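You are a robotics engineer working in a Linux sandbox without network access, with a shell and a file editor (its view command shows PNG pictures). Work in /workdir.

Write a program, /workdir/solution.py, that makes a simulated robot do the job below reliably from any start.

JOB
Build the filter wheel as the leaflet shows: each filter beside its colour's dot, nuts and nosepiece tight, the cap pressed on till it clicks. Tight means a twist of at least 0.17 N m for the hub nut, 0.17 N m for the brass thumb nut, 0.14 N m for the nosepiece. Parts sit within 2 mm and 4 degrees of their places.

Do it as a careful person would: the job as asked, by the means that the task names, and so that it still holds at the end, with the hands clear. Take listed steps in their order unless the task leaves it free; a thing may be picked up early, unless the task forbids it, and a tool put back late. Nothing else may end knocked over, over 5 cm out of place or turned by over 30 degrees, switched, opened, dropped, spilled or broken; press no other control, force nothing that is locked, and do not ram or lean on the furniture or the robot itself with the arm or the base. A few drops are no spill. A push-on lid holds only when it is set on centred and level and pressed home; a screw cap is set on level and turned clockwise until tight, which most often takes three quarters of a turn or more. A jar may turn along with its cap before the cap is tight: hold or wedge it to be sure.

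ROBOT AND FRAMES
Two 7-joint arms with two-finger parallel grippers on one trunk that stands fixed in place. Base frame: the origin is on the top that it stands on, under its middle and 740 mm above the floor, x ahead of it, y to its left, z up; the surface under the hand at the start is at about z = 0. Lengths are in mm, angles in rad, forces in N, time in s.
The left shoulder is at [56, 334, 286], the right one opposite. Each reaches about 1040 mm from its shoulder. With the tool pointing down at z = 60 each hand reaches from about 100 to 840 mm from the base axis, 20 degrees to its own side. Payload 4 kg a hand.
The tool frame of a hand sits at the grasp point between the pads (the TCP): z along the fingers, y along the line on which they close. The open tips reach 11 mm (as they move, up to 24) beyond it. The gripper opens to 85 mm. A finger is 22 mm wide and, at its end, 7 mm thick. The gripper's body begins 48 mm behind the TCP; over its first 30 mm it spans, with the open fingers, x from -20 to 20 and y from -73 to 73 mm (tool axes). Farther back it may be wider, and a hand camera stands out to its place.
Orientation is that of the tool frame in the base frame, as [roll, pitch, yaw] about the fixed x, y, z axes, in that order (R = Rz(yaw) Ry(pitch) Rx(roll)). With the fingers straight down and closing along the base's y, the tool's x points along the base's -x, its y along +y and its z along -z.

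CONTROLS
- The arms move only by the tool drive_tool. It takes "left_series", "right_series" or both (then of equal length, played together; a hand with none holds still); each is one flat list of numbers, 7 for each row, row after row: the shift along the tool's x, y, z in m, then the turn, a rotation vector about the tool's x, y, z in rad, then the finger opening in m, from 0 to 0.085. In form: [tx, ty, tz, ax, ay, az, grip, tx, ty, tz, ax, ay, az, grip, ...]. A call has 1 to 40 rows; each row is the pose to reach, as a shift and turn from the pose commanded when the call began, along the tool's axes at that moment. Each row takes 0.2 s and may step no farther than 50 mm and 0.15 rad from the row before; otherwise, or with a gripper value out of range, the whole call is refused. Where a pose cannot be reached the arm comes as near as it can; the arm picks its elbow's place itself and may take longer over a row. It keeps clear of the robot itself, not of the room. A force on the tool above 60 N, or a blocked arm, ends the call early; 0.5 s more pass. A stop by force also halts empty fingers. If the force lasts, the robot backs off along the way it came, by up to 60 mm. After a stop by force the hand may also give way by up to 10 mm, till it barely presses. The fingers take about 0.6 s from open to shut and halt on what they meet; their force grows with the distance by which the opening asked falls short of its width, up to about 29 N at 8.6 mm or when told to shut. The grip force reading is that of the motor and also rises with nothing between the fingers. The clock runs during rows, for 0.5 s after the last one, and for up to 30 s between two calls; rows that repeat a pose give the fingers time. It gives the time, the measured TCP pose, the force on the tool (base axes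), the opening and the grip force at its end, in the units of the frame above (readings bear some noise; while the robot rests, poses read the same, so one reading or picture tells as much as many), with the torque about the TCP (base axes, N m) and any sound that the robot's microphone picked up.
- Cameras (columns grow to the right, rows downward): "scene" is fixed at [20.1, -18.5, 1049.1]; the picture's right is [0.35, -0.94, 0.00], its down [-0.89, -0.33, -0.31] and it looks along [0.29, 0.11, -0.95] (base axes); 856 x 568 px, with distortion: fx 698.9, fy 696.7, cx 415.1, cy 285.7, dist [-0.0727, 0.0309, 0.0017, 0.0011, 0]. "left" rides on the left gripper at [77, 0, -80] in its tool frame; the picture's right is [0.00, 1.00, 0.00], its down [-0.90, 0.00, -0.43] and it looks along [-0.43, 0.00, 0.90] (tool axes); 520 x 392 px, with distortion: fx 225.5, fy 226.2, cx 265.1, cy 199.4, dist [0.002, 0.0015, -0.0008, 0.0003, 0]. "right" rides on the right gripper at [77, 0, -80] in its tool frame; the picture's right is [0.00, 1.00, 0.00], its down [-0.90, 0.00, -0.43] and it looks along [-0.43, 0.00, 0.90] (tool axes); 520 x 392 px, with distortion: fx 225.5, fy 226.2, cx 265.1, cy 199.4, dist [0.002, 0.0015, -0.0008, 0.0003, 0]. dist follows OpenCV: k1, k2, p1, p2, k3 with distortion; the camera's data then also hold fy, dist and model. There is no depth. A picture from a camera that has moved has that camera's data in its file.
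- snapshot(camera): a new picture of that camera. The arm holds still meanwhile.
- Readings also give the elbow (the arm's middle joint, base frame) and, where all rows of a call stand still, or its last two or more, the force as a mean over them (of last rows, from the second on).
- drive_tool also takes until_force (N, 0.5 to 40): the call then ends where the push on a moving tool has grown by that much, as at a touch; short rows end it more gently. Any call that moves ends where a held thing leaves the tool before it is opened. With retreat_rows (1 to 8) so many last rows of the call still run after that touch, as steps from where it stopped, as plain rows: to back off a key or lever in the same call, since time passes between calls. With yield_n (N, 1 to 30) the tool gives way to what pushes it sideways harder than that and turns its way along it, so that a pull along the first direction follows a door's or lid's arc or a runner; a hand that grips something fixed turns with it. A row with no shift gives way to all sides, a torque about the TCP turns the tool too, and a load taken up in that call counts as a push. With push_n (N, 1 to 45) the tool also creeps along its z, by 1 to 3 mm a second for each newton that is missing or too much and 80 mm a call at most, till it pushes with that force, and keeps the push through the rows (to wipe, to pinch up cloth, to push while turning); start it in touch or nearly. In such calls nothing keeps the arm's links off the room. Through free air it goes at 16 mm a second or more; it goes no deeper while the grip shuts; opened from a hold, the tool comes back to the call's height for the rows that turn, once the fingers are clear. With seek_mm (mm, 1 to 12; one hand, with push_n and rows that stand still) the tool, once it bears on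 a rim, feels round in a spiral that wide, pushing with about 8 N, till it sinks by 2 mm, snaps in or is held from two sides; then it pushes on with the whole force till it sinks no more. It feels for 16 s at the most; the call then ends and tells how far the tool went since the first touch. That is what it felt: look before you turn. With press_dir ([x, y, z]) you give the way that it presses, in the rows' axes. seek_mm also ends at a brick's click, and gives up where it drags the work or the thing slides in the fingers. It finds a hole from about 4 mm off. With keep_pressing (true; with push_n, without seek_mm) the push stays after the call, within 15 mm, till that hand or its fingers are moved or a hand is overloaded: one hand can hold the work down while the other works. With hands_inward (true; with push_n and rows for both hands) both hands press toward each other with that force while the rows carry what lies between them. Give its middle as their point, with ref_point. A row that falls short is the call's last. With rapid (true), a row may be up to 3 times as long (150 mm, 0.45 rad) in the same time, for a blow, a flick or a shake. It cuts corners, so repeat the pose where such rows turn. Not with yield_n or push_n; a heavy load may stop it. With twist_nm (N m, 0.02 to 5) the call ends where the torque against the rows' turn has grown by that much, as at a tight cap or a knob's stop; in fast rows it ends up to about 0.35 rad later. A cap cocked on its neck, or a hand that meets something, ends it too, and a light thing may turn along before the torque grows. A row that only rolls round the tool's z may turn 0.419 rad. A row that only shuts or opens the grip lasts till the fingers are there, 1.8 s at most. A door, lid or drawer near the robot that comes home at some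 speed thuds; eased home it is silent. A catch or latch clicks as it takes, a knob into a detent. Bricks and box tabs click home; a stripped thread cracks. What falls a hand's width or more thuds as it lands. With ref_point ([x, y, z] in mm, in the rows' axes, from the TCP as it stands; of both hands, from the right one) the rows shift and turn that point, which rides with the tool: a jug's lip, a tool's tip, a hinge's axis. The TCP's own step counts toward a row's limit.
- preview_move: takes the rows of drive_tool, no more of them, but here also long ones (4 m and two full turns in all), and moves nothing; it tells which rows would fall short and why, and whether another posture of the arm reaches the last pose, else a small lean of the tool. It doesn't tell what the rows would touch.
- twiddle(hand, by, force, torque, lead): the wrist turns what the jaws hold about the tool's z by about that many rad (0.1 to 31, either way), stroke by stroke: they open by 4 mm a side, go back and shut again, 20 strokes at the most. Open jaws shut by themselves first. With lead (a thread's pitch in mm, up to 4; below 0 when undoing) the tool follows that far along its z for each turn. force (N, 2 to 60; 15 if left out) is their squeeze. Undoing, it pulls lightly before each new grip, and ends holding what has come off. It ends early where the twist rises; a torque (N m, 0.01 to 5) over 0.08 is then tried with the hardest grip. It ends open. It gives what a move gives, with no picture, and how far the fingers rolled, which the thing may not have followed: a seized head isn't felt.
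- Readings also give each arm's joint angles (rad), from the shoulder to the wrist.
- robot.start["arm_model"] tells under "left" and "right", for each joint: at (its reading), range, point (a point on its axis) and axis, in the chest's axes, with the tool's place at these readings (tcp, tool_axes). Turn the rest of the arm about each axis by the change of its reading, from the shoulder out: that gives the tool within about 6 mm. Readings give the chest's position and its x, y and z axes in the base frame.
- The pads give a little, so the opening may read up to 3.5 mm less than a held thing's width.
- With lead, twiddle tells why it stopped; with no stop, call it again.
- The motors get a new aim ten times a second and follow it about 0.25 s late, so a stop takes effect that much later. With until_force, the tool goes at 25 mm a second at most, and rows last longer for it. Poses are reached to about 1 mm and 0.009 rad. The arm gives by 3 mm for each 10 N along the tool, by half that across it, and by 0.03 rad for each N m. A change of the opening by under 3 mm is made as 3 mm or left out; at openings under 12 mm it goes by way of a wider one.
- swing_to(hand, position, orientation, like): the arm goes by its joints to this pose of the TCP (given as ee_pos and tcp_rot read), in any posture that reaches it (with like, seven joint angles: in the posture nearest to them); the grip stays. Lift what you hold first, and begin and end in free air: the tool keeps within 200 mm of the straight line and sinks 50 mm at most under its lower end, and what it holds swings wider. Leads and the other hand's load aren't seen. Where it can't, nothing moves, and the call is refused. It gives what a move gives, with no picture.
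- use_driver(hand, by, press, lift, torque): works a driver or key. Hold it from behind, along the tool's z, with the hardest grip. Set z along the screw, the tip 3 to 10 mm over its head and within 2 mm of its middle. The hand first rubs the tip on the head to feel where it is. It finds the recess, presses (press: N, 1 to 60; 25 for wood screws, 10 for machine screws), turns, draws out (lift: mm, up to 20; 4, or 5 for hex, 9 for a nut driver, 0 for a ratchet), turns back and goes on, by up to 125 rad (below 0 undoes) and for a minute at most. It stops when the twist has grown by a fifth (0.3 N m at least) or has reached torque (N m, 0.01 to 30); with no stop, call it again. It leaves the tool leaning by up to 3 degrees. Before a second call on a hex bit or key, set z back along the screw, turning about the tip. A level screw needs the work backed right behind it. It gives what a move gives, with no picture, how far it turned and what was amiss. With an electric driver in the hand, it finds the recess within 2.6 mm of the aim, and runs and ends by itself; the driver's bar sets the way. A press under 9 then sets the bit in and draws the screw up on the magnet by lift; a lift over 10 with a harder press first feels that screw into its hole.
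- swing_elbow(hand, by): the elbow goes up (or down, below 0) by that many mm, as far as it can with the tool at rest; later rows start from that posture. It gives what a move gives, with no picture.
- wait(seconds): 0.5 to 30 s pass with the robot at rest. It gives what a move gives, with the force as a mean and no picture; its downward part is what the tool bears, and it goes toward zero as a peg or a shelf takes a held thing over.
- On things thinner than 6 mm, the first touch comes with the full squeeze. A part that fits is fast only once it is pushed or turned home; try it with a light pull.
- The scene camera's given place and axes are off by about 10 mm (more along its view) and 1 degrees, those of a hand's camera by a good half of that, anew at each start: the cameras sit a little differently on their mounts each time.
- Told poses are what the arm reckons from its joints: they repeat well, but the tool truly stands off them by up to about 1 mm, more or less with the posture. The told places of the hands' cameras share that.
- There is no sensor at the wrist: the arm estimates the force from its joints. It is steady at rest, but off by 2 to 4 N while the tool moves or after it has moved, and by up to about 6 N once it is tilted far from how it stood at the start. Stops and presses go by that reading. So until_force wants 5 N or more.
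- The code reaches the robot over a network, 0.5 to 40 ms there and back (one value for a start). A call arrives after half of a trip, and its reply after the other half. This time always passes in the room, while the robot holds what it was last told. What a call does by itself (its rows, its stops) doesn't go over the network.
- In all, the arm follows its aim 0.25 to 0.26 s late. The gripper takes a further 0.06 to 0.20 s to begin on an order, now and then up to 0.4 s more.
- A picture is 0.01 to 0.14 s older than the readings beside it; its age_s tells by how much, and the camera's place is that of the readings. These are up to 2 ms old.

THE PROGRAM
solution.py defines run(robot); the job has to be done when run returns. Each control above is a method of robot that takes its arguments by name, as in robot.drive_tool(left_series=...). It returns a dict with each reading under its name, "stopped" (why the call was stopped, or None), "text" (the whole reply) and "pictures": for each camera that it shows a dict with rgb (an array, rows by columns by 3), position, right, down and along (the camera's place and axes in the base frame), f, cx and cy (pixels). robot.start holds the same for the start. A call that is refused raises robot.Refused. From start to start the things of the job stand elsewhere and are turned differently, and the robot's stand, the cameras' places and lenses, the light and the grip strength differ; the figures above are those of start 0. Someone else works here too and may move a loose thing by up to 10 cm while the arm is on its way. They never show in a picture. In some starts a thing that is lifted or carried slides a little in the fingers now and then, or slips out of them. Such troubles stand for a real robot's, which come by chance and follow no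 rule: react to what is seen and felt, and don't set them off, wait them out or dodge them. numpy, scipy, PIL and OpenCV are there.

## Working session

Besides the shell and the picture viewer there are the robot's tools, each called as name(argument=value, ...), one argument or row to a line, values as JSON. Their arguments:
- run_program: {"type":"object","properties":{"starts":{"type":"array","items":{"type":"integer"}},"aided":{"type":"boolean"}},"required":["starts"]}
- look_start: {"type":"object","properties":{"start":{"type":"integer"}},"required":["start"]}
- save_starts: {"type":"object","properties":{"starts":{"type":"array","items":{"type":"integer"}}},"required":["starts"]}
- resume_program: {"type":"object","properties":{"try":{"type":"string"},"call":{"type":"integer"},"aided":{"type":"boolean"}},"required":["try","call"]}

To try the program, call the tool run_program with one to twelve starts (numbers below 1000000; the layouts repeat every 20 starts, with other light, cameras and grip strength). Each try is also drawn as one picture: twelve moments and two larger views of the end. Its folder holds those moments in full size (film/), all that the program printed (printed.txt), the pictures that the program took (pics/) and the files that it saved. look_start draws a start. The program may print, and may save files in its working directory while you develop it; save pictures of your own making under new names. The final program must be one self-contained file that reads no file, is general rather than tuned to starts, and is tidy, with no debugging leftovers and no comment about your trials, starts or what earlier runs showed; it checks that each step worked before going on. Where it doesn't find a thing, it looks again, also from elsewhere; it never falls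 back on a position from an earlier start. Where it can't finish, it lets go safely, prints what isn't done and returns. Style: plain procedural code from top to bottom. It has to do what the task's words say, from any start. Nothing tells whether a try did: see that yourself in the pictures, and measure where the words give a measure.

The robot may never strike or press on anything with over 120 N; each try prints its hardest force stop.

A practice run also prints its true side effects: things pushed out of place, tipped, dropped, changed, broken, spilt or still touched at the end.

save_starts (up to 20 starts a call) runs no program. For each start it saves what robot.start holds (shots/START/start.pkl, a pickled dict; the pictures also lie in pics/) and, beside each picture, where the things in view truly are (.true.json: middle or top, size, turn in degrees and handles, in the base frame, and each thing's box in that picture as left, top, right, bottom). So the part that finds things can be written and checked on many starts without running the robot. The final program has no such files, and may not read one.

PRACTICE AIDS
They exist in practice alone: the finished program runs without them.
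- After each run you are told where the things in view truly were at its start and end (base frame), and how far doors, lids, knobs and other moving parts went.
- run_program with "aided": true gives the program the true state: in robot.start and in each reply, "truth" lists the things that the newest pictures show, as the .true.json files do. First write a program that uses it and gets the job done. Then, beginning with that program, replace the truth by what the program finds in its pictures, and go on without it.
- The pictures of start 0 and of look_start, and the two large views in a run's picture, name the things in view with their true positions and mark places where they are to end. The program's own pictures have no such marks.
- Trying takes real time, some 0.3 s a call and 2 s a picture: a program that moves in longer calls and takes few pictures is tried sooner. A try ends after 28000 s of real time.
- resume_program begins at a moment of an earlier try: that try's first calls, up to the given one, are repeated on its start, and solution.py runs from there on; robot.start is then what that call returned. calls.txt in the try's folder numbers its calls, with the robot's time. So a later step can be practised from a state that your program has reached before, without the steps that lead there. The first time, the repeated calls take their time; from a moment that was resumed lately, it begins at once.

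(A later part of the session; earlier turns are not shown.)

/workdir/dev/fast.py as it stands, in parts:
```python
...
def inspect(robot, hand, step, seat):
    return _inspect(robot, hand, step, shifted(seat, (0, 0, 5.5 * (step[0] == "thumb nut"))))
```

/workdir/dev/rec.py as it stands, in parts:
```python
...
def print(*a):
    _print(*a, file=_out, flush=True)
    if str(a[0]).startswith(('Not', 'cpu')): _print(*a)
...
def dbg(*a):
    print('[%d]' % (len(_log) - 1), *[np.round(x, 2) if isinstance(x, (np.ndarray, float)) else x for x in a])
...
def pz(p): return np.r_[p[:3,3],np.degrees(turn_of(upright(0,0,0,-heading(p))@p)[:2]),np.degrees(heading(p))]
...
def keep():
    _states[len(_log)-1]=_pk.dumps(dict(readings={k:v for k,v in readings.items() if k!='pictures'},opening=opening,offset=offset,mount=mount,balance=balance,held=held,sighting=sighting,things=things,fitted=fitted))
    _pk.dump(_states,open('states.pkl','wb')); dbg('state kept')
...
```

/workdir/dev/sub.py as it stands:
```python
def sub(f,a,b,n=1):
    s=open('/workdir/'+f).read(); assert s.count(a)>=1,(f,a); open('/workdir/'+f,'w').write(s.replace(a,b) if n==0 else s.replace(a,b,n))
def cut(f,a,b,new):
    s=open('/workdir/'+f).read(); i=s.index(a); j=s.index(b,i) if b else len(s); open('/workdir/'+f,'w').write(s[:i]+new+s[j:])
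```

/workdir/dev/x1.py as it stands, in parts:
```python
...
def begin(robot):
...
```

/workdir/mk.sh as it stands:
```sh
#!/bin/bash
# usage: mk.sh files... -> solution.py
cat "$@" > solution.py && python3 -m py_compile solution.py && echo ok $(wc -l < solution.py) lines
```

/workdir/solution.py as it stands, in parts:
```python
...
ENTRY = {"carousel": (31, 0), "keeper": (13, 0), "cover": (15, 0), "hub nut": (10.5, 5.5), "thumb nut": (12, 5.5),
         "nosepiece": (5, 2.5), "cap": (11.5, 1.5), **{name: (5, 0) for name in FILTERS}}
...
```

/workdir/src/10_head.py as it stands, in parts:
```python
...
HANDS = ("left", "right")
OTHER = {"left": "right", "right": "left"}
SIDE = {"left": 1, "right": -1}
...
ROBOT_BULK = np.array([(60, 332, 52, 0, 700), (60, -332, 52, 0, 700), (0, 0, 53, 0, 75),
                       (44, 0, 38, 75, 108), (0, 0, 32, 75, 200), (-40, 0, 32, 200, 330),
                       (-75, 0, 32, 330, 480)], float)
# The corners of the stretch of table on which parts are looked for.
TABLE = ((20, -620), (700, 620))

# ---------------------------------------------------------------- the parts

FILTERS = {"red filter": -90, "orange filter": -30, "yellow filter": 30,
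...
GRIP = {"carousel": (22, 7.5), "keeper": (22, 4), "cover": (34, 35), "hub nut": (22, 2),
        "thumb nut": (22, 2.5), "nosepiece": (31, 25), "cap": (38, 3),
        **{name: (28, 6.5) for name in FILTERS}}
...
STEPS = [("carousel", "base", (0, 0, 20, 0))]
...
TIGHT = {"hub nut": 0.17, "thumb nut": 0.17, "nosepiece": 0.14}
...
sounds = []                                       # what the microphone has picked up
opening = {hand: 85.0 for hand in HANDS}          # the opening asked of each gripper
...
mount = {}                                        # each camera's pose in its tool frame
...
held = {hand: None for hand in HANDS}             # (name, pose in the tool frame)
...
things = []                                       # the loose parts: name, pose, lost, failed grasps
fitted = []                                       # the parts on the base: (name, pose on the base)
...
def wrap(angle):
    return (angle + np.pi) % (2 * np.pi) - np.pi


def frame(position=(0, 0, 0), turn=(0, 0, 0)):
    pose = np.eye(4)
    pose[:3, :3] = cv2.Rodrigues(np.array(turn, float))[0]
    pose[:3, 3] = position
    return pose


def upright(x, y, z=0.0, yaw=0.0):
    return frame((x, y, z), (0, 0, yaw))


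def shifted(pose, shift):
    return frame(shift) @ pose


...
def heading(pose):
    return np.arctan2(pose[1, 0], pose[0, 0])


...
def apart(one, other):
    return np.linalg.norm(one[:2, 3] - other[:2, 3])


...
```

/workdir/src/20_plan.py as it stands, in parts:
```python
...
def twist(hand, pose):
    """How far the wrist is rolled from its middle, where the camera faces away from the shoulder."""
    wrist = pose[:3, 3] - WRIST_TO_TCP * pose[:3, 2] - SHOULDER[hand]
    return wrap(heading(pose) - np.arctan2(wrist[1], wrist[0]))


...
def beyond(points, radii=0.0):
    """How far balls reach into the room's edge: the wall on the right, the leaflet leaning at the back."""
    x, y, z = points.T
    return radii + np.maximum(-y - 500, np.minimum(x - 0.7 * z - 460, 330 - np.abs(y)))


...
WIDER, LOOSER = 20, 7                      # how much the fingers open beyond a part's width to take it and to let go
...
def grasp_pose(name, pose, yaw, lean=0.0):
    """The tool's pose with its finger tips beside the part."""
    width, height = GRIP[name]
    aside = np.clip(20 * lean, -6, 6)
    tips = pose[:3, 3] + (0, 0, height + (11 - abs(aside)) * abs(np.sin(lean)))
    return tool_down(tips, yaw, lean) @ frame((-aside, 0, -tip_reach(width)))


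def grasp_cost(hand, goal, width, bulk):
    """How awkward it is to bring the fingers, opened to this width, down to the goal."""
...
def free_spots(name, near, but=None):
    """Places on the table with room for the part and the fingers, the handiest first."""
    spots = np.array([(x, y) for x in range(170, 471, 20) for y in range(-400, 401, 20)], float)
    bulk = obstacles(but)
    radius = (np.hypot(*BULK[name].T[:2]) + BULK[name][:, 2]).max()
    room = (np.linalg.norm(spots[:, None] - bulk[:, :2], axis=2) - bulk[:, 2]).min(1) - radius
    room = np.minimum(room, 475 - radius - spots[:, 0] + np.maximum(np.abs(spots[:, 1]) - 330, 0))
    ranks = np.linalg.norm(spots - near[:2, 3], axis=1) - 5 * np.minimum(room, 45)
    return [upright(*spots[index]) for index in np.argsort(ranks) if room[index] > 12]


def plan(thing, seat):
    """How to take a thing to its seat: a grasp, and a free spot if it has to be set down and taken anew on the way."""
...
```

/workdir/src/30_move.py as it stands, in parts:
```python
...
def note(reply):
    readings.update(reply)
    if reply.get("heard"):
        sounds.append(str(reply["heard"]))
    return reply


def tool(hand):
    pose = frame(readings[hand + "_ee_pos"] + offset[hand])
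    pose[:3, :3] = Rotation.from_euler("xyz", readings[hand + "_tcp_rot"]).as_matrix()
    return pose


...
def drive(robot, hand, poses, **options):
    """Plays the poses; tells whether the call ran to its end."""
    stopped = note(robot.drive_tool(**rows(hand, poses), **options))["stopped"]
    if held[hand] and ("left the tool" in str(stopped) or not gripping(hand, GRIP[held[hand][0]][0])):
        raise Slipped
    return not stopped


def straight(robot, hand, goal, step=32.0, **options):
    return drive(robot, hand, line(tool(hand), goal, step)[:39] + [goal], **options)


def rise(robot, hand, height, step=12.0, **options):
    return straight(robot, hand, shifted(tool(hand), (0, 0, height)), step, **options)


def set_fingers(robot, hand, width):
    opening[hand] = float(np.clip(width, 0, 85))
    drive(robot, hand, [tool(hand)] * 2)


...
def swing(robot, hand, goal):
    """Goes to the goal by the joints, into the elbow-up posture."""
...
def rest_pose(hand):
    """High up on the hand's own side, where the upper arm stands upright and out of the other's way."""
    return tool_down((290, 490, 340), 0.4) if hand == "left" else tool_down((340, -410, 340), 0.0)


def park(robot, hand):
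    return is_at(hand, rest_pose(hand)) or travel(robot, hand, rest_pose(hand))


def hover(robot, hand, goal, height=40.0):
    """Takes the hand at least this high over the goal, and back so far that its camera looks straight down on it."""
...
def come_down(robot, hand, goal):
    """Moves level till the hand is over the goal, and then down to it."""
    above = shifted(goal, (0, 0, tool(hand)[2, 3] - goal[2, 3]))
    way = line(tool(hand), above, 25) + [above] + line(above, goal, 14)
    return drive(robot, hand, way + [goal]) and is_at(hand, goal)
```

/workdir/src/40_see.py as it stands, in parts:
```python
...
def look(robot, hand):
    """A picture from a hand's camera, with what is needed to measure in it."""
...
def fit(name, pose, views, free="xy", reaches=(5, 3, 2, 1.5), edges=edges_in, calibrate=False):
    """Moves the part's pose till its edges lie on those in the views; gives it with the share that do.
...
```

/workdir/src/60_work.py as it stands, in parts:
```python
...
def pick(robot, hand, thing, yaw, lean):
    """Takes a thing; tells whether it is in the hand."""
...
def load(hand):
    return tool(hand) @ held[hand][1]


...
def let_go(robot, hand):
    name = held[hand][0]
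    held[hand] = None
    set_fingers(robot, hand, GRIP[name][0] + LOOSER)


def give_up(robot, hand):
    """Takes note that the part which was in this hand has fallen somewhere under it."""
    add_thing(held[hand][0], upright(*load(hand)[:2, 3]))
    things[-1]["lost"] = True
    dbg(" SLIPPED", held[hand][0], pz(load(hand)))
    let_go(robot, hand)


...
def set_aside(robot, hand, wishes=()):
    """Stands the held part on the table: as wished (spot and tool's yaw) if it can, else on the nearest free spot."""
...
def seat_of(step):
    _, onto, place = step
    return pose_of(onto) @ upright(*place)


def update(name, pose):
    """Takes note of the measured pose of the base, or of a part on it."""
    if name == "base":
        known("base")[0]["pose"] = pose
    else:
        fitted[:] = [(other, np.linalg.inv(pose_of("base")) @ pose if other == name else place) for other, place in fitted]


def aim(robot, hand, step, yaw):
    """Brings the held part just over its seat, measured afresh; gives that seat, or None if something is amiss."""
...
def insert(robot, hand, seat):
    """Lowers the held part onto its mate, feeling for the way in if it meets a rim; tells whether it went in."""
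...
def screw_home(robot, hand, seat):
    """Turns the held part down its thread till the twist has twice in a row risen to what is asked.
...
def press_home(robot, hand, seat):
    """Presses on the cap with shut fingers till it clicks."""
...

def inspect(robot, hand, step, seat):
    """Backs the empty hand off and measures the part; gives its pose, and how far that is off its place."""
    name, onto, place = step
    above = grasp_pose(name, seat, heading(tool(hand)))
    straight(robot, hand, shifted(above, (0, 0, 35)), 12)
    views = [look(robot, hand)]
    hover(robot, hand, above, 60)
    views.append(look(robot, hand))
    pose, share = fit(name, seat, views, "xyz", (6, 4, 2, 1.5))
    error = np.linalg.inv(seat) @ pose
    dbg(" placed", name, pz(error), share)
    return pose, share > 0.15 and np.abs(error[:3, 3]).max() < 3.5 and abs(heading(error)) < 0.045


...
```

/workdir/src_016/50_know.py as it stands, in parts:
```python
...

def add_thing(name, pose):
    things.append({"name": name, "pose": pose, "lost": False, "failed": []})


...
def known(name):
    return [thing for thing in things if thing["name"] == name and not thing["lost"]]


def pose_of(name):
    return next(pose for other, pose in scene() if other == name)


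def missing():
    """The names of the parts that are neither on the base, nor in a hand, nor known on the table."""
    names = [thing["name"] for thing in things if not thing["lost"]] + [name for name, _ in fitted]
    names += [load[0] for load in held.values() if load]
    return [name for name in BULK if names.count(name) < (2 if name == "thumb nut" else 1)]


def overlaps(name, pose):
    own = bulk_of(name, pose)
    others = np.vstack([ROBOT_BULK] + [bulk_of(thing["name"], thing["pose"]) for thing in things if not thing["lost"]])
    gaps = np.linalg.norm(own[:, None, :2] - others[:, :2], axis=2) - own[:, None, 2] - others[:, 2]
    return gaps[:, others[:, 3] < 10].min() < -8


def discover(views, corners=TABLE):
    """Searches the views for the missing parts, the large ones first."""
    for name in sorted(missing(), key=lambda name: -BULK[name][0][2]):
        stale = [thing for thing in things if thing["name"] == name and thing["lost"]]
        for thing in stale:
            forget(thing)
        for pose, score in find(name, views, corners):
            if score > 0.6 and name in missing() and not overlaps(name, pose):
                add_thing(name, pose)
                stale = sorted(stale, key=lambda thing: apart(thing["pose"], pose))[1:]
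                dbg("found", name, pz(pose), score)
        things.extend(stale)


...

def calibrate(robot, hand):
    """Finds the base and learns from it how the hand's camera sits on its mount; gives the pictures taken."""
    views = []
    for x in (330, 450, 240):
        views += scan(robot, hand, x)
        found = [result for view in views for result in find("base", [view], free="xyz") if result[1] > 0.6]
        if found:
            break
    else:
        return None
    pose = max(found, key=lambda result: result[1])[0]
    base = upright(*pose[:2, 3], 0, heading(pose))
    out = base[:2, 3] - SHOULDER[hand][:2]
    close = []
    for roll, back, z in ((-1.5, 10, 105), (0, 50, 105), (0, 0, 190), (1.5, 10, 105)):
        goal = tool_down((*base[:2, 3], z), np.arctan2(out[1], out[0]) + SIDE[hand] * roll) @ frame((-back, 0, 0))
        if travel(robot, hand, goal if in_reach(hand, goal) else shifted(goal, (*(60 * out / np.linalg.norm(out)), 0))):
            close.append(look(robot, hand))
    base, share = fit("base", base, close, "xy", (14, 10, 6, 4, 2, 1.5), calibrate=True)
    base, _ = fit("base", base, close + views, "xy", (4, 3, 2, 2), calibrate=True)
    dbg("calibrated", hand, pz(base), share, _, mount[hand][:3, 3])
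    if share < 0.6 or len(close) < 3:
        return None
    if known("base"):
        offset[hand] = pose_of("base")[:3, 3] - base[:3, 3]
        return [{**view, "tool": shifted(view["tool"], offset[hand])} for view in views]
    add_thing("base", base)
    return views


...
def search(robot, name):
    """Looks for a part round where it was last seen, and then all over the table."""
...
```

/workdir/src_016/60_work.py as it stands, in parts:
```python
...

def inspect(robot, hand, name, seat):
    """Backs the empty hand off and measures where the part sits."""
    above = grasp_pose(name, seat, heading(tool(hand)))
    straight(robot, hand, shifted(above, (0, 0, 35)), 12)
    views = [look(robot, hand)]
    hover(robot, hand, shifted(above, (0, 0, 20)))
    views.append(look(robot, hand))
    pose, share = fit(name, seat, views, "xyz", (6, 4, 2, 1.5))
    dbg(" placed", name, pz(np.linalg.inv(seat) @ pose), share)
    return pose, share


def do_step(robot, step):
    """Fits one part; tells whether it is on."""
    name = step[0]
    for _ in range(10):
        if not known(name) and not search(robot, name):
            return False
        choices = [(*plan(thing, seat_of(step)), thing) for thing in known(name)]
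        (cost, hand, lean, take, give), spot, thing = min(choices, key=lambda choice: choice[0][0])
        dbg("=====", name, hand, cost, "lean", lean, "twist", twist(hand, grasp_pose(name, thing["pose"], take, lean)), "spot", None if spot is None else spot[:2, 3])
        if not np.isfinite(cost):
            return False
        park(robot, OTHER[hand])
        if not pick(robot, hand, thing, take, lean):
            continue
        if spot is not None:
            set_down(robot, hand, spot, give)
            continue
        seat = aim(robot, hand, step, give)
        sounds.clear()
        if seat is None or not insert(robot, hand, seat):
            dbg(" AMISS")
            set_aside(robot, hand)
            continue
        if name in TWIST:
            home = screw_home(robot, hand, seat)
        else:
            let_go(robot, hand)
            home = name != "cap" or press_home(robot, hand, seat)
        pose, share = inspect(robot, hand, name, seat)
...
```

```bash
cd /workdir; cat dev/off.py dev/s2.py dev/sub.py dev/ev.py dev/stat.py dev/fin.py dev/st.py dev/x2.py; ls runs | tail -30; nproc; free -g
```

```text
import glob,sys,time
np_=None
for f in sorted(glob.glob('/workdir/src/[1-8]*.py')): exec(open(f).read())
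exec(open('/workdir/dev/logs.py').read())
np.set_printoptions(precision=2,suppress=True,linewidth=170)
NAMES={'drive base':'base','filter carousel':'carousel','black keeper plate':'keeper','red wheel cover':'cover','brass thumb nut':'thumb nut','yellow dust cap':'cap'}
class Fake:
    def __init__(s,r): s.r=r
    def snapshot(s,camera): return s.r
def view_of(c,r): return look(Fake(r),c)
def reset():
    balance.clear();things.clear();fitted.clear()
    mount.clear()
    for h in HANDS: held[h]=None
def truths(L):
    T=[]
    for n,kw,r in L:
        if isinstance(r,dict):
            for t in r.get('truth',[]) or []:
                nm=NAMES.get(t['name'],t['name'])
                if nm in BULK and not any(a==nm and (nm!='thumb nut' or np.hypot(*(p[:2,3]-t['centre'][:2]))<20) for a,p in T):
                    T.append((nm,upright(t['centre'][0],t['centre'][1],0,np.radians(t['yaw']))))
    return T
def overlay(view,name,pose,sc=4,half=None,gain=1.0):
    P,uv,n,tones=edges_in(view,name,pose)
    allp=project(view,apply(pose,EDGES[name][:,:3]))
    c=(allp.max(0)+allp.min(0))/2
    if half is None: half=int((allp.max(0)-allp.min(0)).max()/2+12)
    size=sc if sc>50 else 2*half*sc; s=size/(2*half)
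    M=np.array([[s,0,size/2-s*c[0]],[0,s,size/2-s*c[1]]])
    im=cv2.warpAffine(np.clip(view['lens']['rgb']*balance[view['hand']]*gain,0,255).astype(np.uint8),M,(int(size),int(size)),flags=cv2.INTER_CUBIC)
    for q in uv: cv2.circle(im,tuple(int(a) for a in (M@[*q,1]*16).round()),16,(0,255,255),-1,cv2.LINE_AA,4)
    return im
def pz(p): return np.r_[p[:3,3],np.degrees(turn_of(upright(0,0,0,-heading(p))@p)[:2]),np.degrees(heading(p))]
def pm(m): return np.r_[m[:3,3],np.degrees(turn_of(m))]
def views_of(L):
    V=[]
    for i,(n,kw,r) in enumerate(L):
        if not isinstance(r,dict): continue
        if n=='snapshot': v=view_of(kw['camera'],r);v['call']=i;V.append(v)
        else: note(r)
    return V
def old_view(f,hand):
    d=pickle.load(open(f,'rb'));T=np.eye(4);T[:3,3]=d['pose'][0];T[:3,:3]=d['pose'][1]
    readings.update({hand+'_ee_pos':T[:3,3],hand+'_tcp_rot':Rotation.from_matrix(T[:3,:3]).as_euler('xyz'),hand+'_opening':d['opening']})
    return view_of(hand,{'pictures':{hand:d}})
def old_views(tag,hand): return [old_view(f,hand) for f in sorted(glob.glob(f'/workdir/runs/005_start2/{tag}?.pkl'))]
exec(open('/workdir/dev/lib.py').read())
def tpose(name,t,az):
    a=np.radians(t['tilt']);p=frame(t['centre'],(a*np.cos(az),a*np.sin(az),0));return p@frame((0,0,-height_of(name)/2))
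def show(v,name,p,c,half=26,size=230,edges=None):
    im,M=crop(v,c,half,size)
    P,uv,n,tones=(edges or outline_in)(v,name,p)
    for q,a in zip(uv,n):
        q=M@[*q,1];cv2.circle(im,tuple(int(x) for x in (q*16).round()),20,(0,255,255),-1,cv2.LINE_AA,4)
        cv2.line(im,tuple(int(x) for x in q),tuple(int(x) for x in q+5*a),(0,0,255),1)
    return im
if __name__=='__main__':
    ims=[]
    for s in samples('018'):
        V,place,t=setup(s);name=s[4];forget(things[-1])
        if t and height_of(name)<45 and name not in KEYED and (t['tilt']>30 or (s[0],name) in(('018_start56','yellow filter'),('018_start63','thumb nut'),('018_start60','nosepiece'))):
            p,sh=max((fit(name,tpose(name,t,az),V,'xyzab',edges=outline_in) for az in np.arange(8)*np.pi/4),key=lambda r:r[1])
            print(s[0],name,t['centre'],t['tilt'],apply(p,np.array([0,0,height_of(name)/2])),np.degrees(np.arccos(p[2,2])).round(),round(sh,2))
            row=[show(v,name,p,t['centre']) for v in V]
            ims+=row+[row[0]*0]*(3-len(row))
    montage(ims,6,'v/a.png')
def sub(f,a,b,n=1):
    s=open('/workdir/'+f).read(); assert s.count(a)>=1,(f,a); open('/workdir/'+f,'w').write(s.replace(a,b) if n==0 else s.replace(a,b,n))
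def cut(f,a,b,new):
    s=open('/workdir/'+f).read(); i=s.index(a); j=s.index(b,i) if b else len(s); open('/workdir/'+f,'w').write(s[:i]+new+s[j:])
import sys,re,glob,os
for d in sorted(glob.glob(f'/workdir/runs/{sys.argv[1]}*')):
    f=d+'/debug.txt' if os.path.exists(d+'/debug.txt') else d+'/printed.txt'
    print('==',os.path.basename(d));cur='';started=False
    for l in open(f):
        l=l.rstrip().replace('; the commanded pose is now the measured one','')
        if '=====' in l: cur=l[:60];started=True;continue
        v=[float(x) for x in re.findall(r'-?\d+\.?\d*',l.split(']',1)[-1])] if l.startswith('[') else []
        odd=any(k in l for k in ('AMISS','SLIPPED','lost','REFUSED','reach','heard','down 1','down 2','down 3','Not done','Traceback','Error','blocked','left the tool','!!')) and 'heard: snap' not in l
        odd|=started and ' found ' in l
        if 'in hand' in l: odd|=max(abs(v[0]),abs(v[1]))>0.7 or abs(v[5])>0.5
        if 'placed' in l: odd|=(v[0]**2+v[1]**2)**.5>1.5 or v[6]<0.3
        if 'stopped' in l and ': force' not in l and 'twist at the wrist' not in l: odd=True
        if odd:
            if cur: print(cur);cur=''
            print('    ',l[:230])
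import glob,re,sys,numpy as np,os,collections
np.set_printoptions(precision=2,suppress=True,linewidth=170)
D=collections.defaultdict(list)
for d in sorted(glob.glob('/workdir/runs/%s*'%sys.argv[1])):
    cur=''
    for l in open(d+'/debug.txt'):
        m=re.match(r'\[\d+\] ===== (.*?) (left|right)',l)
        if m: cur=re.sub(r'\w+ filter','filter',m.group(1))
        m=re.match(r'\[\d+\]\s+(placed|look1|look2|ref1|ref2|shut|in hand|down 0)(.*?)\[(.*)\] ?([\d.]*)',l)
        if m and m.group(1)=='placed':
            v=[float(x) for x in m.group(3).split()];D[(m.group(1),cur)].append([np.hypot(v[0],v[1]),v[2],abs(v[5]),float(m.group(4))])
        elif m and m.group(1) in('ref1','ref2'): D[(m.group(1),cur)].append([float(m.group(4))])
for k in sorted(D):
    a=np.array(D[k]);print(k,len(a),'min',a.min(0),'med',np.median(a,0),'max',a.max(0))
import sys,pickle,glob,os,numpy as np
# last true pose of each part, against its place
ANG={"red": -90, "orange": -30, "yellow": 30,"green": 90, "blue": 150, "purple": 210}
for d in sorted(glob.glob(f'/workdir/runs/{sys.argv[1]}*')):
    L=pickle.load(open(d+'/log.pkl','rb'));last={}
    for i,(n,kw,r) in enumerate(L):
        if isinstance(r,dict):
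            for th in r.get('truth') or []: last[th['name']]=(i,th)
    if not last: continue
    b=last['drive base'][1];out=[]
    for k,(i,th) in last.items():
        if k in('drive base','filter wheel leaflet','brass thumb nut'): continue
        a=np.radians(b['yaw']);R=np.array([[np.cos(a),np.sin(a)],[-np.sin(a),np.cos(a)]])
        p=R@(np.array(th['centre'][:2])-b['centre'][:2]);w=k.split()[0];extra=''
        if k.endswith(' filter'):
            q=np.radians(ANG[w]);p=np.array([[np.cos(q),np.sin(q)],[-np.sin(q),np.cos(q)]])@p-(40,0)
        elif 'nose' in k or 'cap' in k: p=p-(0,-40)
        elif 'nut' not in k: extra=' yaw%+d'%((th['yaw']-b['yaw']+180)%360-180)
        out.append('%s@%d(%.1f,%.1f) z%d t%d%s'%(k.split()[-1 if 'filter' not in k.split()[-1] else 0],i,*p,th['centre'][2],th['tilt'],extra))
    print(os.path.basename(d),'; '.join(out))
import sys,pickle,base64
S=pickle.load(open(f'/workdir/runs/{sys.argv[1]}/states.pkl','rb'))
print('STATE=%r'%base64.b64encode(S[int(sys.argv[2])]).decode())
def run(robot):
    restore(STATE); note(robot.start)
    step = STEPS[13]
    hand, seat = prepare(robot, step)
    keep()
    for f in (10, 18, 26, 35, 45):
        drive(robot, hand, [tool(hand)] * 8, push_n=f)
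        dbg(' pushed', f, pz(np.linalg.inv(seat) @ tool(hand) @ held[hand][1]), readings[hand + '_wrist_force'])
        in_hand(look(robot, hand))
        if 'click' in readings['text']: break
    release(robot, hand, step, seat)
    keep()
016_start33
016_start35
016_start36
016_start37
016_start38
016_start39
016_start40
016_start42
016_start45
016_start51
017_start41
017_start43
017_start44
017_start46
017_start47
017_start48
017_start49
017_start50
018_start52
018_start53
018_start54
018_start55
018_start56
018_start57
018_start58
018_start59
018_start60
018_start61
018_start62
018_start63
2
               total        used        free      shared  buff/cache   available
Mem:               3           0           3           0           0           3
Swap:              0           0           0
```

View /workdir/start0/pics/000_scene.png

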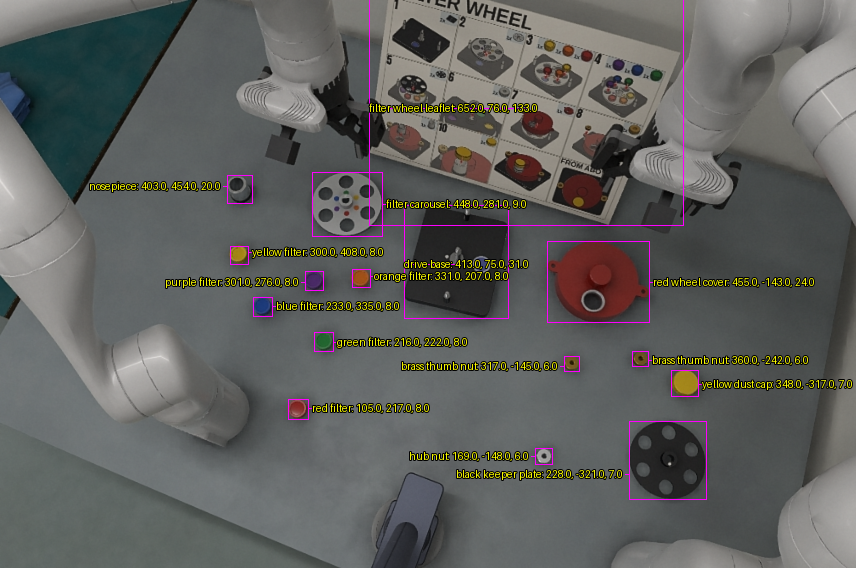

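```bash
cd /workdir; cat dev/logs.py; cat > dev/b1.py <<'E'
import glob,pickle,os,re,numpy as np
for d in sorted(glob.glob('/workdir/runs/01[3-8]*')):
    if not os.path.exists(d+'/log.pkl'): continue
    L=pickle.load(open(d+'/log.pkl','rb'));B=[];C=[];mv=[];last={}
    for i,(n,kw,r) in enumerate(L):
        if isinstance(r,dict):
            T={t['name']:t for t in r.get('truth') or []}
            if 'drive base' in T:
                b=T['drive base'];B.append([*b['centre'][:2],b['yaw']])
                c=T.get('filter carousel')
                if c and abs(c['centre'][2]-29)<1.1 and np.hypot(*(np.array(c['centre'][:2])-b['centre'][:2]))<3: C.append((c['yaw']-b['yaw']+180)%360-180)
    B=np.array(B)
    if len(B): print(os.path.basename(d),'base',np.ptp(B,axis=0).round(),'car yaw',(min(C),max(C)) if C else None, 'lost',sum('] lost' in l or 'lost at' in l for l in open(d+'/debug.txt')),end=' | ')
E
python3 dev/b1.py
```

```text
import pickle,cv2,numpy as np
def load_log(run):
    L=pickle.load(open(f'/workdir/runs/{run}/log.pkl','rb'))
    for n,kw,r in L:
        if isinstance(r,dict):
            for c,p in r['pictures'].items(): p['rgb']=cv2.imdecode(p['rgb'],1)
    return L
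def snaps(L): return [(i,kw['camera'],r) for i,(n,kw,r) in enumerate(L) if n=='snapshot']
def montage(ims,cols,out,sc=1):
    ims=[cv2.resize(i,None,fx=sc,fy=sc,interpolation=cv2.INTER_AREA if sc<1 else cv2.INTER_CUBIC) for i in ims]
    h=max(i.shape[0] for i in ims);w=max(i.shape[1] for i in ims)
    ims=[cv2.copyMakeBorder(i,0,h-i.shape[0],0,w-i.shape[1],0) for i in ims]
    while len(ims)%cols: ims.append(0*ims[0])
    cv2.imwrite(out,np.vstack([np.hstack(ims[i:i+cols]) for i in range(0,len(ims),cols)])[...,::-1])Traceback (most recent call last):
  File "/workdir/dev/b1.py", line 13, in <module>
    if len(B): print(os.path.basename(d),'base',np.ptp(B,axis=0).round(),'car yaw',(min(C),max(C)) if C else None, 'lost',sum('] lost' in l or 'lost at' in l for l in open(d+'/debug.txt')),end=' | ')
                                                                                                                                                                       ~~~~^^^^^^^^^^^^^^^^
FileNotFoundError: [Errno 2] No such file or directory: '/workdir/runs/013_start34/debug.txt'
```

```bash
cd /workdir; sed -i "s/, 'lost',sum.*),end=/,end=/" dev/b1.py; python3 dev/b1.py | sed 's/_start/:/g'; echo; grep -h -i -A12 "side eff" runs/014*/printed.txt | head -30; ls runs/014*
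```

```text
013:34 base [0. 0. 0.] car yaw (0.0, 0.0) | 014:26 base [1. 0. 0.] car yaw (-2.0, 2.0) | 014:28 base [0. 0. 0.] car yaw (-1.0, 1.0) | 014:34 base [0. 1. 0.] car yaw (-1.0, 1.0) | 015:21 base [0. 0. 0.] car yaw (0.0, 2.0) | 015:23 base [0. 0. 0.] car yaw (0.0, 0.0) | 015:24 base [0. 0. 0.] car yaw (0.0, 4.0) | 015:27 base [1. 0. 1.] car yaw (-2.0, 1.0) | 015:28 base [0. 0. 0.] car yaw (0.0, 2.0) | 015:29 base [0. 0. 0.] car yaw (-1.0, 2.0) | 015:30 base [1. 1. 0.] car yaw (-2.0, 2.0) | 015:32 base [1. 0. 0.] car yaw (-3.0, 1.0) | 016:27 base [0. 0. 0.] car yaw (-1.0, 1.0) | 016:32 base [0. 1. 0.] car yaw (0.0, 1.0) | 016:33 base [0. 0. 1.] car yaw (-1.0, 2.0) | 016:35 base [0. 0. 1.] car yaw (-1.0, 1.0) | 016:36 base [0. 0. 0.] car yaw (-1.0, 2.0) | 016:37 base [0. 0. 0.] car yaw (-1.0, 1.0) | 016:38 base [0. 0. 0.] car yaw (-1.0, 2.0) | 016:39 base [0. 0. 1.] car yaw (0.0, 2.0) | 016:40 base [0. 0. 0.] car yaw (0.0, 3.0) | 016:42 base [0. 0. 0.] car yaw (-9.0, 1.0) | 016:45 base [0. 0. 0.] car yaw (0.0, 1.0) | 016:51 base [0. 0. 1.] car yaw (0.0, 1.0) | 017:41 base [0. 0. 0.] car yaw (0.0, 3.0) | 017:43 base [0. 0. 0.] car yaw (-1.0, 4.0) | 017:44 base [0. 0. 0.] car yaw (0.0, 3.0) | 017:46 base [0. 0. 0.] car yaw (0.0, 2.0) | 017:47 base [0. 0. 0.] car yaw (-1.0, 1.0) | 017:48 base [0. 0. 0.] car yaw (0.0, 2.0) | 017:49 base [1. 1. 1.] car yaw (-1.0, 1.0) | 017:50 base [1. 1. 0.] car yaw (0.0, 3.0) | 018:52 base [0. 0. 0.] car yaw (-3.0, 0.0) | 018:53 base [0. 0. 0.] car yaw (-1.0, 0.0) | 018:54 base [1. 0. 0.] car yaw (0.0, 1.0) | 018:55 base [0. 0. 0.] car yaw (1.0, 1.0) | 018:56 base [0. 0. 0.] car yaw (0.0, 0.0) | 018:57 base [0. 0. 0.] car yaw (0.0, 1.0) | 018:58 base [0. 0. 0.] car yaw (-1.0, 3.0) | 018:59 base [0. 0. 0.] car yaw None | 018:60 base [0.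 0. 0.] car yaw (-1.0, 1.0) | 018:61 base [0. 0. 0.] car yaw None | 018:62 base [0. 0. 0.] car yaw (0.0, 2.0) | 018:63 base [0. 0. 0.] car yaw (-1.0, 0.0) | 
runs/014_start26:
calls.txt
film
film.png
log.pkl
pics
printed.txt
solution.py
states.pkl

runs/014_start28:
calls.txt
film
film.png
log.pkl
pics
printed.txt
solution.py
states.pkl

runs/014_start34:
calls.txt
film
film.png
log.pkl
pics
printed.txt
solution.py
states.pkl
```

```bash
cd /workdir; cat > dev/b2.py <<'E'
import glob,pickle,os,re,sys,numpy as np
for d in sorted(sum((glob.glob('/workdir/runs/%s*'%a) for a in sys.argv[1:]),[])):
    L=pickle.load(open(d+'/log.pkl','rb'));f=d+'/debug.txt' if os.path.exists(d+'/debug.txt') else d+'/printed.txt'
    steps=[(int(m.group(1)),m.group(2)) for l in open(f) for m in [re.match(r'\[(\d+)\] ===== (\w+)',l)] if m]
    S={}
    for i,(n,kw,r) in enumerate(L):
        if isinstance(r,dict):
            T={t['name']:t for t in r.get('truth') or []}
            if 'drive base' in T: b=T['drive base']
            for nm,z,k in (('filter carousel',29,'c'),('black keeper plate',44.5,'k')):
                c=T.get(nm)
                if c and abs(c['centre'][2]-z)<1.1 and np.hypot(*(np.array(c['centre'][:2])-b['centre'][:2]))<3:
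                    st=[s for s in steps if s[0]<i][-1];y=int((c['yaw']-b['yaw']+180)%360-180)
                    l=S.setdefault((st,k),[])
                    if not l or l[-1]!=y: l.append(y)
    print(os.path.basename(d),' '.join('%s:%s%s'%(s[0][1][:3],s[1],','.join(map(str,v))) for s,v in S.items()))
E
python3 dev/b2.py 014 015_start24 015_start32 016_start42 016_start40 017
```

```text
014_start26 car:c1 red:c1,0 ora:c0,-2,-1 yel:c-1,0,2,0 pur:c0,1 blu:c1 blu:c1,0 gre:c0 kee:c0 kee:k0 hub:c0 hub:k0 hub:c0 hub:k0 cov:c0 cov:k0 thu:c0 thu:k0 thu:c0 thu:k0 nos:c0 nos:k0 cap:c0 cap:k0
014_start28 car:c0 red:c0 red:c0,-1 ora:c-1 ora:c-1 yel:c-1 yel:c-1,0 pur:c0,1 blu:c1 blu:c1 blu:c1 blu:c1 blu:c1 blu:c1 blu:c1 blu:c1 blu:c1 blu:c1
014_start34 car:c0 red:c0 ora:c0,1 yel:c1 pur:c1,0,1 blu:c1,0 gre:c0,-1,0 kee:c0 hub:c0 hub:k0 cov:c0 cov:k0 thu:c0 thu:k0 thu:c0 thu:k0 thu:c0 thu:k0 nos:c0 nos:k0 cap:c0 cap:k0
015_start24 car:c0 red:c0,1 ora:c1,2 yel:c2,1,3 pur:c3,4 blu:c4 gre:c4,3,0 kee:c0 kee:k0 cov:c0 cov:k0 thu:c0 thu:k0 thu:c0 thu:k0 nos:c0 nos:k0 cap:c0 cap:k0
015_start32 car:c0 red:c0,-1,-2 ora:c-2,-3,-2 yel:c-2 pur:c-2,-3 blu:c-3,-2 gre:c-2,-1,0 kee:c0,1 kee:k0 cov:c1 cov:k0 thu:c1,0 thu:k0 thu:c0 thu:k0 thu:c0 thu:k0 thu:c0 thu:k0 nos:c0 nos:k0 cap:c0 cap:k0
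016_start40 car:c0 red:c0 red:c0 red:c0 ora:c0 yel:c0,1,2 pur:c2,3,2,1 blu:c1,0 gre:c0 kee:c0 kee:k0 cov:c0 cov:k0 thu:c0 thu:k0 thu:c0 thu:k0 nos:c0 nos:k0 cap:c0 cap:k0
016_start42 car:c0 red:c0 ora:c0,1,0 yel:c0 pur:c0 blu:c0,-1,-2,0 gre:c0 kee:c0,-9,-8 kee:c-8 kee:k0 cov:c-8 cov:k0 thu:c-8 thu:k0 thu:c-8 thu:k0 thu:c-8 thu:k0 nos:c-8 nos:k0 cap:c-8 cap:k0
017_start41 car:c0 red:c0 ora:c0,2,1 yel:c1,3,2 pur:c2 blu:c2 gre:c2,1,0 kee:c0 kee:k0 cov:c0 cov:k0 thu:c0 thu:k0 thu:c0 thu:k0 thu:c0 thu:k0 nos:c0 nos:k0 cap:c0 cap:k0
017_start43 car:c0 red:c0 red:c0 red:c0 ora:c0 yel:c0 pur:c0 pur:c0,-1 blu:c-1,0 gre:c0,4,0 kee:c0 kee:k0 cov:c0 cov:k0 cov:c0 cov:k0 thu:c0 thu:k0 thu:c0 thu:k0 thu:c0 thu:k0 nos:c0 nos:k0 nos:c0 nos:k0 cap:c0 cap:k0
017_start44 car:c0 red:c0 ora:c0,1,2,1 yel:c1 yel:c1,2 pur:c2,3 blu:c3 blu:c3,2 gre:c2,1,0 kee:c0 kee:k1,0 cov:c0 cov:k0 thu:c0 thu:k0,1 thu:c0 thu:k1 thu:c0 thu:k1 nos:c0 nos:k1 cap:c0 cap:k1
017_start46 car:c0 red:c0 ora:c0,1 yel:c1 yel:c1,2 pur:c2 blu:c2 blu:c2,1 gre:c1,0 kee:c0 kee:k0 cov:c0 cov:k0 thu:c0 thu:k0 thu:c0 thu:k0 nos:c0 nos:k0 cap:c0 cap:k0
017_start47 car:c0,-1 red:c-1,0 ora:c0 ora:c0,1,0,-1 yel:c-1,0 pur:c0 blu:c0 gre:c0 gre:c0,-1,0 kee:c0 kee:k0 cov:c0 cov:k0 thu:c0 thu:k0 thu:c0 thu:k0 nos:c0 nos:k0 cap:c0 cap:k0
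017_start48 car:c0 red:c0 red:c0,1 ora:c1 yel:c1 yel:c1,2,1 pur:c1,0,1 blu:c1 blu:c1,0,1 gre:c1,0 kee:c0 kee:k0 cov:c0 cov:k0 thu:c0 thu:k0,1 thu:c0 thu:k1,0 nos:c0 nos:k0 cap:c0 cap:k0
017_start49 car:c0 red:c0 ora:c0,1 yel:c1 pur:c1 blu:c1 gre:c1,0 kee:c0 kee:k0 cov:c0 cov:k0 thu:c0 thu:k0 thu:c0 thu:k0 thu:c0,-1 thu:k0,-1 nos:c-1 nos:k-1 nos:c-1 nos:k-1 nos:c-1 nos:k-1 cap:c-1 cap:k-1 cap:c-1 cap:k-1
017_start50 car:c0 red:c0 ora:c0,1 yel:c1 pur:c1,2,3 blu:c3,2,1 gre:c1,0 kee:c0 kee:k0 cov:c0 cov:k0 thu:c0 thu:k0 thu:c0 thu:k0 thu:c0 thu:k0 nos:c0 nos:k0 cap:c0 cap:k0 cap:c0 cap:k0
```

```bash
cd /workdir; cp -r src src_018; cat > dev/ed.py <<'E'
exec(open('/workdir/dev/sub.py').read())
K='src/50_know.py';W='src/60_work.py';M='src/30_move.py'
sub(K,'''def discover(views, corners=TABLE):''','''def confirmed(name, pose, views):
    """The leaflet pictures the parts, so where it may be in the way two views have to agree on a part."""
    shares = [fit(name, pose, [view], "", (1.5,))[1] for view in views]
    return sum(share > 0.4 for share in shares) >= (2 if pose[0, 3] > LEAFLET_FOOT else 1)


def discover(views, corners=TABLE):''')
sub(K,'''and not overlaps(name, pose):''','''and not overlaps(name, pose) and confirmed(name, pose, views):''')
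sub('src/10_head.py','''TABLE = ((20, -620), (700, 620))
''','''TABLE = ((20, -620), (700, 620))
# The room's edge: no wall on the right is nearer than this y, no leaflet leans at the back nearer than this x.
WALL, LEAFLET_FOOT = -500, 460
''')
sub('src/20_plan.py','np.maximum(-y - 500, np.minimum(x - 0.7 * z - 460, 330 - np.abs(y)))','np.maximum(WALL - y, np.minimum(x - 0.7 * z - LEAFLET_FOOT, 330 - np.abs(y)))')
sub('src/20_plan.py','np.minimum(room, 475 - radius','np.minimum(room, LEAFLET_FOOT + 15 - radius')
cut(W,'def inspect(robot',None,'''def inspect(robot, hand, name, seat):
    """Backs the empty hand off and measures the part that it has put on; gives its pose, or None if it isn't there."""
    above = grasp_pose(name, seat, heading(tool(hand)))
    straight(robot, hand, shifted(above, (0, 0, 35)), 12)
    views = [look(robot, hand)]
    hover(robot, hand, above, 60)
    views.append(look(robot, hand))
    pose, share = fit(name, seat, views, "xyz", (6, 4, 2, 1.5))
    dbg(" placed", name, pz(np.linalg.inv(seat) @ pose), share)
    return pose if share > 0.15 else None


def square_carousel(robot):
    """The carousel has some play on the shaft's flat; this turns it to the middle of that play."""
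    seat, width = seat_of(STEPS[0]), GRIP["carousel"][0]
    goals = [shifted(grasp_pose("carousel", seat, heading(seat) + turn), (0, 0, 3)) for turn in np.arange(12) * np.pi / 6]
    hand, goal = min(((hand, goal) for hand in HANDS for goal in goals),
                     key=lambda choice: grasp_cost(*choice, width + LOOSER, ROBOT_BULK))
    park(robot, OTHER[hand])
    opening[hand] = width + LOOSER
    for _ in range(3):
        hover(robot, hand, goal)
        views = [look(robot, hand)]
        seat = upright(*fit("base", pose_of("base"), views)[0][:2, 3], 0, heading(pose_of("base"))) @ upright(*STEPS[0][2])
        pose, share = fit("carousel", pose_of("carousel"), views, "xy", (8, 5, 3, 1.5))
        error = wrap(heading(seat) - heading(pose))
        dbg(" carousel", pz(np.linalg.inv(seat) @ pose), share)
        if share < 0.4:
            return
        update("carousel", pose)
        goal = shifted(grasp_pose("carousel", pose, heading(goal)), (0, 0, 3))
        if abs(error) < 0.025 or not come_down(robot, hand, shifted(goal, (0, 0, 25))):
            return
        if straight(robot, hand, goal, 5, until_force=10):
            set_fingers(robot, hand, 0)
            drive(robot, hand, [tool(hand) @ frame(turn=(0, 0, -error * share)) for share in (0.5, 1, 1)])
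            set_fingers(robot, hand, width + LOOSER)
        rise(robot, hand, 25)


def attempt(robot, step):
    """One go at a step; tells whether the part is on, or gives None where another go may help."""
    name = step[0]
    if not known(name) and not search(robot, name):
        return False
    if name == "keeper":
        square_carousel(robot)
    choices = [(*plan(thing, seat_of(step)), thing) for thing in known(name)]
    (cost, hand, lean, take, give), spot, thing = min(choices, key=lambda choice: choice[0][0])
    dbg("=====", name, hand, cost, "lean", lean, "twist", twist(hand, grasp_pose(name, thing["pose"], take, lean)), "spot", None if spot is None else spot[:2, 3])
    if not np.isfinite(cost):
        return False
    park(robot, OTHER[hand])
    if not pick(robot, hand, thing, take, lean):
        return None
    if spot is not None:
        return set_aside(robot, hand, [(spot, give)])
    seat = aim(robot, hand, step, give)
    sounds.clear()
    if seat is None or not insert(robot, hand, seat):
        dbg(" AMISS")
        return set_aside(robot, hand)
    if name in TIGHT:
        home = screw_home(robot, hand, seat)
    else:
        let_go(robot, hand)
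        home = name != "cap" or press_home(robot, hand, seat)
    pose = inspect(robot, hand, name, seat)
    if pose is None:
        dbg(" !! not seen")
        add_thing(name, seat, lost=True)
        return None
    error = np.linalg.inv(seat) @ pose
    in_place = home and np.abs(error[:3, 3]).max() < 3.5 and abs(heading(error)) < 0.045
    if in_place or name in TIGHT and apart(seat, pose) < 3:
        fitted.append((name, np.linalg.inv(pose_of("base")) @ seat))
        return in_place
    dbg(" !! not in place")
    add_thing(name, pose)
    return None


def empty_hands(robot):
    for hand in HANDS:
        try:
            if held[hand]:
                set_aside(robot, hand)
        except Slipped:
            give_up(robot, hand)


def do_step(robot, step):
    """Fits one part; tells whether it is on."""
    for _ in range(12):
        try:
            done = attempt(robot, step)
            if done is not None:
                return done
        except Slipped:
            give_up(robot, "left" if held["left"] else "right")
        except robot.Refused as refusal:
            print("A move was refused:", refusal)
            empty_hands(robot)
    return False


def survey(robot):
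    """Calibrates both cameras on the base and finds the parts; tells whether the work can begin."""
    views = []
    for hand in HANDS:
        swing(robot, hand, rest_pose(hand))
    for hand in HANDS:
        taken = calibrate(robot, hand) or calibrate(robot, hand, turn=0.5)
        park(robot, hand)
        if not taken:
            print("The base was not found with the", hand, "camera.")
            return False
        views += taken
    discover(views)
    for name in missing():
        search(robot, name)
    return True


def run(robot):
    note(robot.start)
    steps = list(STEPS)
    try:
        if survey(robot):
            while steps and (keep() or do_step(robot, steps[0])):
                steps.pop(0)
        empty_hands(robot)
        for hand in HANDS:
            park(robot, hand)
    except robot.Refused as refusal:
        print("A move was refused:", refusal)
    print("Not done: " + ", ".join(name for name, _, _ in steps) if steps else "The filter wheel is built.")
''')
sub(W,'''    add_thing(held[hand][0], upright(*load(hand)[:2, 3]))
    things[-1]["lost"] = True
''','''    add_thing(held[hand][0], upright(*load(hand)[:2, 3]), lost=True)
''')
sub(K,'''def add_thing(name, pose):
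    things.append({"name": name, "pose": pose, "lost": False, "failed": []})''','''def add_thing(name, pose, lost=False):
    things.append({"name": name, "pose": pose, "lost": lost, "failed": []})''')
sub(K,'''def calibrate(robot, hand):
    """Finds the base and learns from it how the hand's camera sits on its mount; gives the pictures taken."""
    views = []
''','''def calibrate(robot, hand, turn=0.0):
    """Finds the base and learns from it how the hand's camera sits on its mount; gives the pictures taken."""
    mount.pop(hand, None)
    views = []
''')
sub(K,'''np.arctan2(out[1], out[0]) + SIDE[hand] * roll) @''','''np.arctan2(out[1], out[0]) + SIDE[hand] * (roll + turn)) @''')
E
python3 dev/ed.py; sed -i 's/def inspect(robot, hand, step, seat):/def inspect(robot, hand, name, seat):/; s/_inspect(robot, hand, step, shifted(seat, (0, 0, 5.5 \* (step\[0\] == "thumb nut"))))/_inspect(robot, hand, name, seat)/' dev/fast.py; cat dev/fast.py
```

```text
# development only: no screwing, no pressing
STEPS[:] = [s for s in STEPS if s[0] != "hub nut"]
def screw_home(robot, hand, seat):
    let_go(robot, hand); return True
def press_home(robot, hand, seat): return True
STEPS[-1] = ("cap", "nosepiece", (0, 0, 28.5, 0))
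STEPS[-2] = ("nosepiece", "cover", (0, -40, 31.5, 0))
ENTRY["nosepiece"] = (3, 0.5)
_inspect = inspect
def inspect(robot, hand, name, seat):
    return _inspect(robot, hand, name, seat)
```

```bash
cd /workdir; cat > dev/fast.py <<'E'
# development only: no screwing, no pressing
STEPS[:] = [s for s in STEPS if s[0] != "hub nut"]
def screw_home(robot, hand, seat):
    let_go(robot, hand); return True
def press_home(robot, hand, seat): return True
STEPS[-1] = ("cap", "nosepiece", (0, 0, 28.5, 0))
STEPS[-2] = ("nosepiece", "cover", (0, -40, 31.5, 0))
STEPS[-3] = ("thumb nut", "cover", (-72, 0, 33.5, 0))
STEPS[-4] = ("thumb nut", "cover", (72, 0, 33.5, 0))
ENTRY["nosepiece"] = (3, 0.5); ENTRY["thumb nut"] = (6.5, 0)
E
python3 - <<'E'
exec(open('/workdir/dev/sub.py').read())
W='src/60_work.py'
sub(W,'''        views = [look(robot, hand)]
        seat = upright(*fit("base", pose_of("base"), views)[0][:2, 3], 0, heading(pose_of("base"))) @ upright(*STEPS[0][2])
        pose, share = fit("carousel", pose_of("carousel"), views, "xy", (8, 5, 3, 1.5))''','''        pose, share = fit("carousel", pose_of("carousel"), [look(robot, hand)], "xy", (8, 5, 3, 1.5))''')
sub(W,'-error * share)) for share in (0.5, 1, 1)]','-error * part)) for part in (0.5, 1, 1)]')
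E
./mk.sh src/[1-6]*.py dev/rec.py; python3 -m pyflakes solution.py 2>&1 | head
```

```text
ok 1415 lines
python3.13: No module named pyflakes
```

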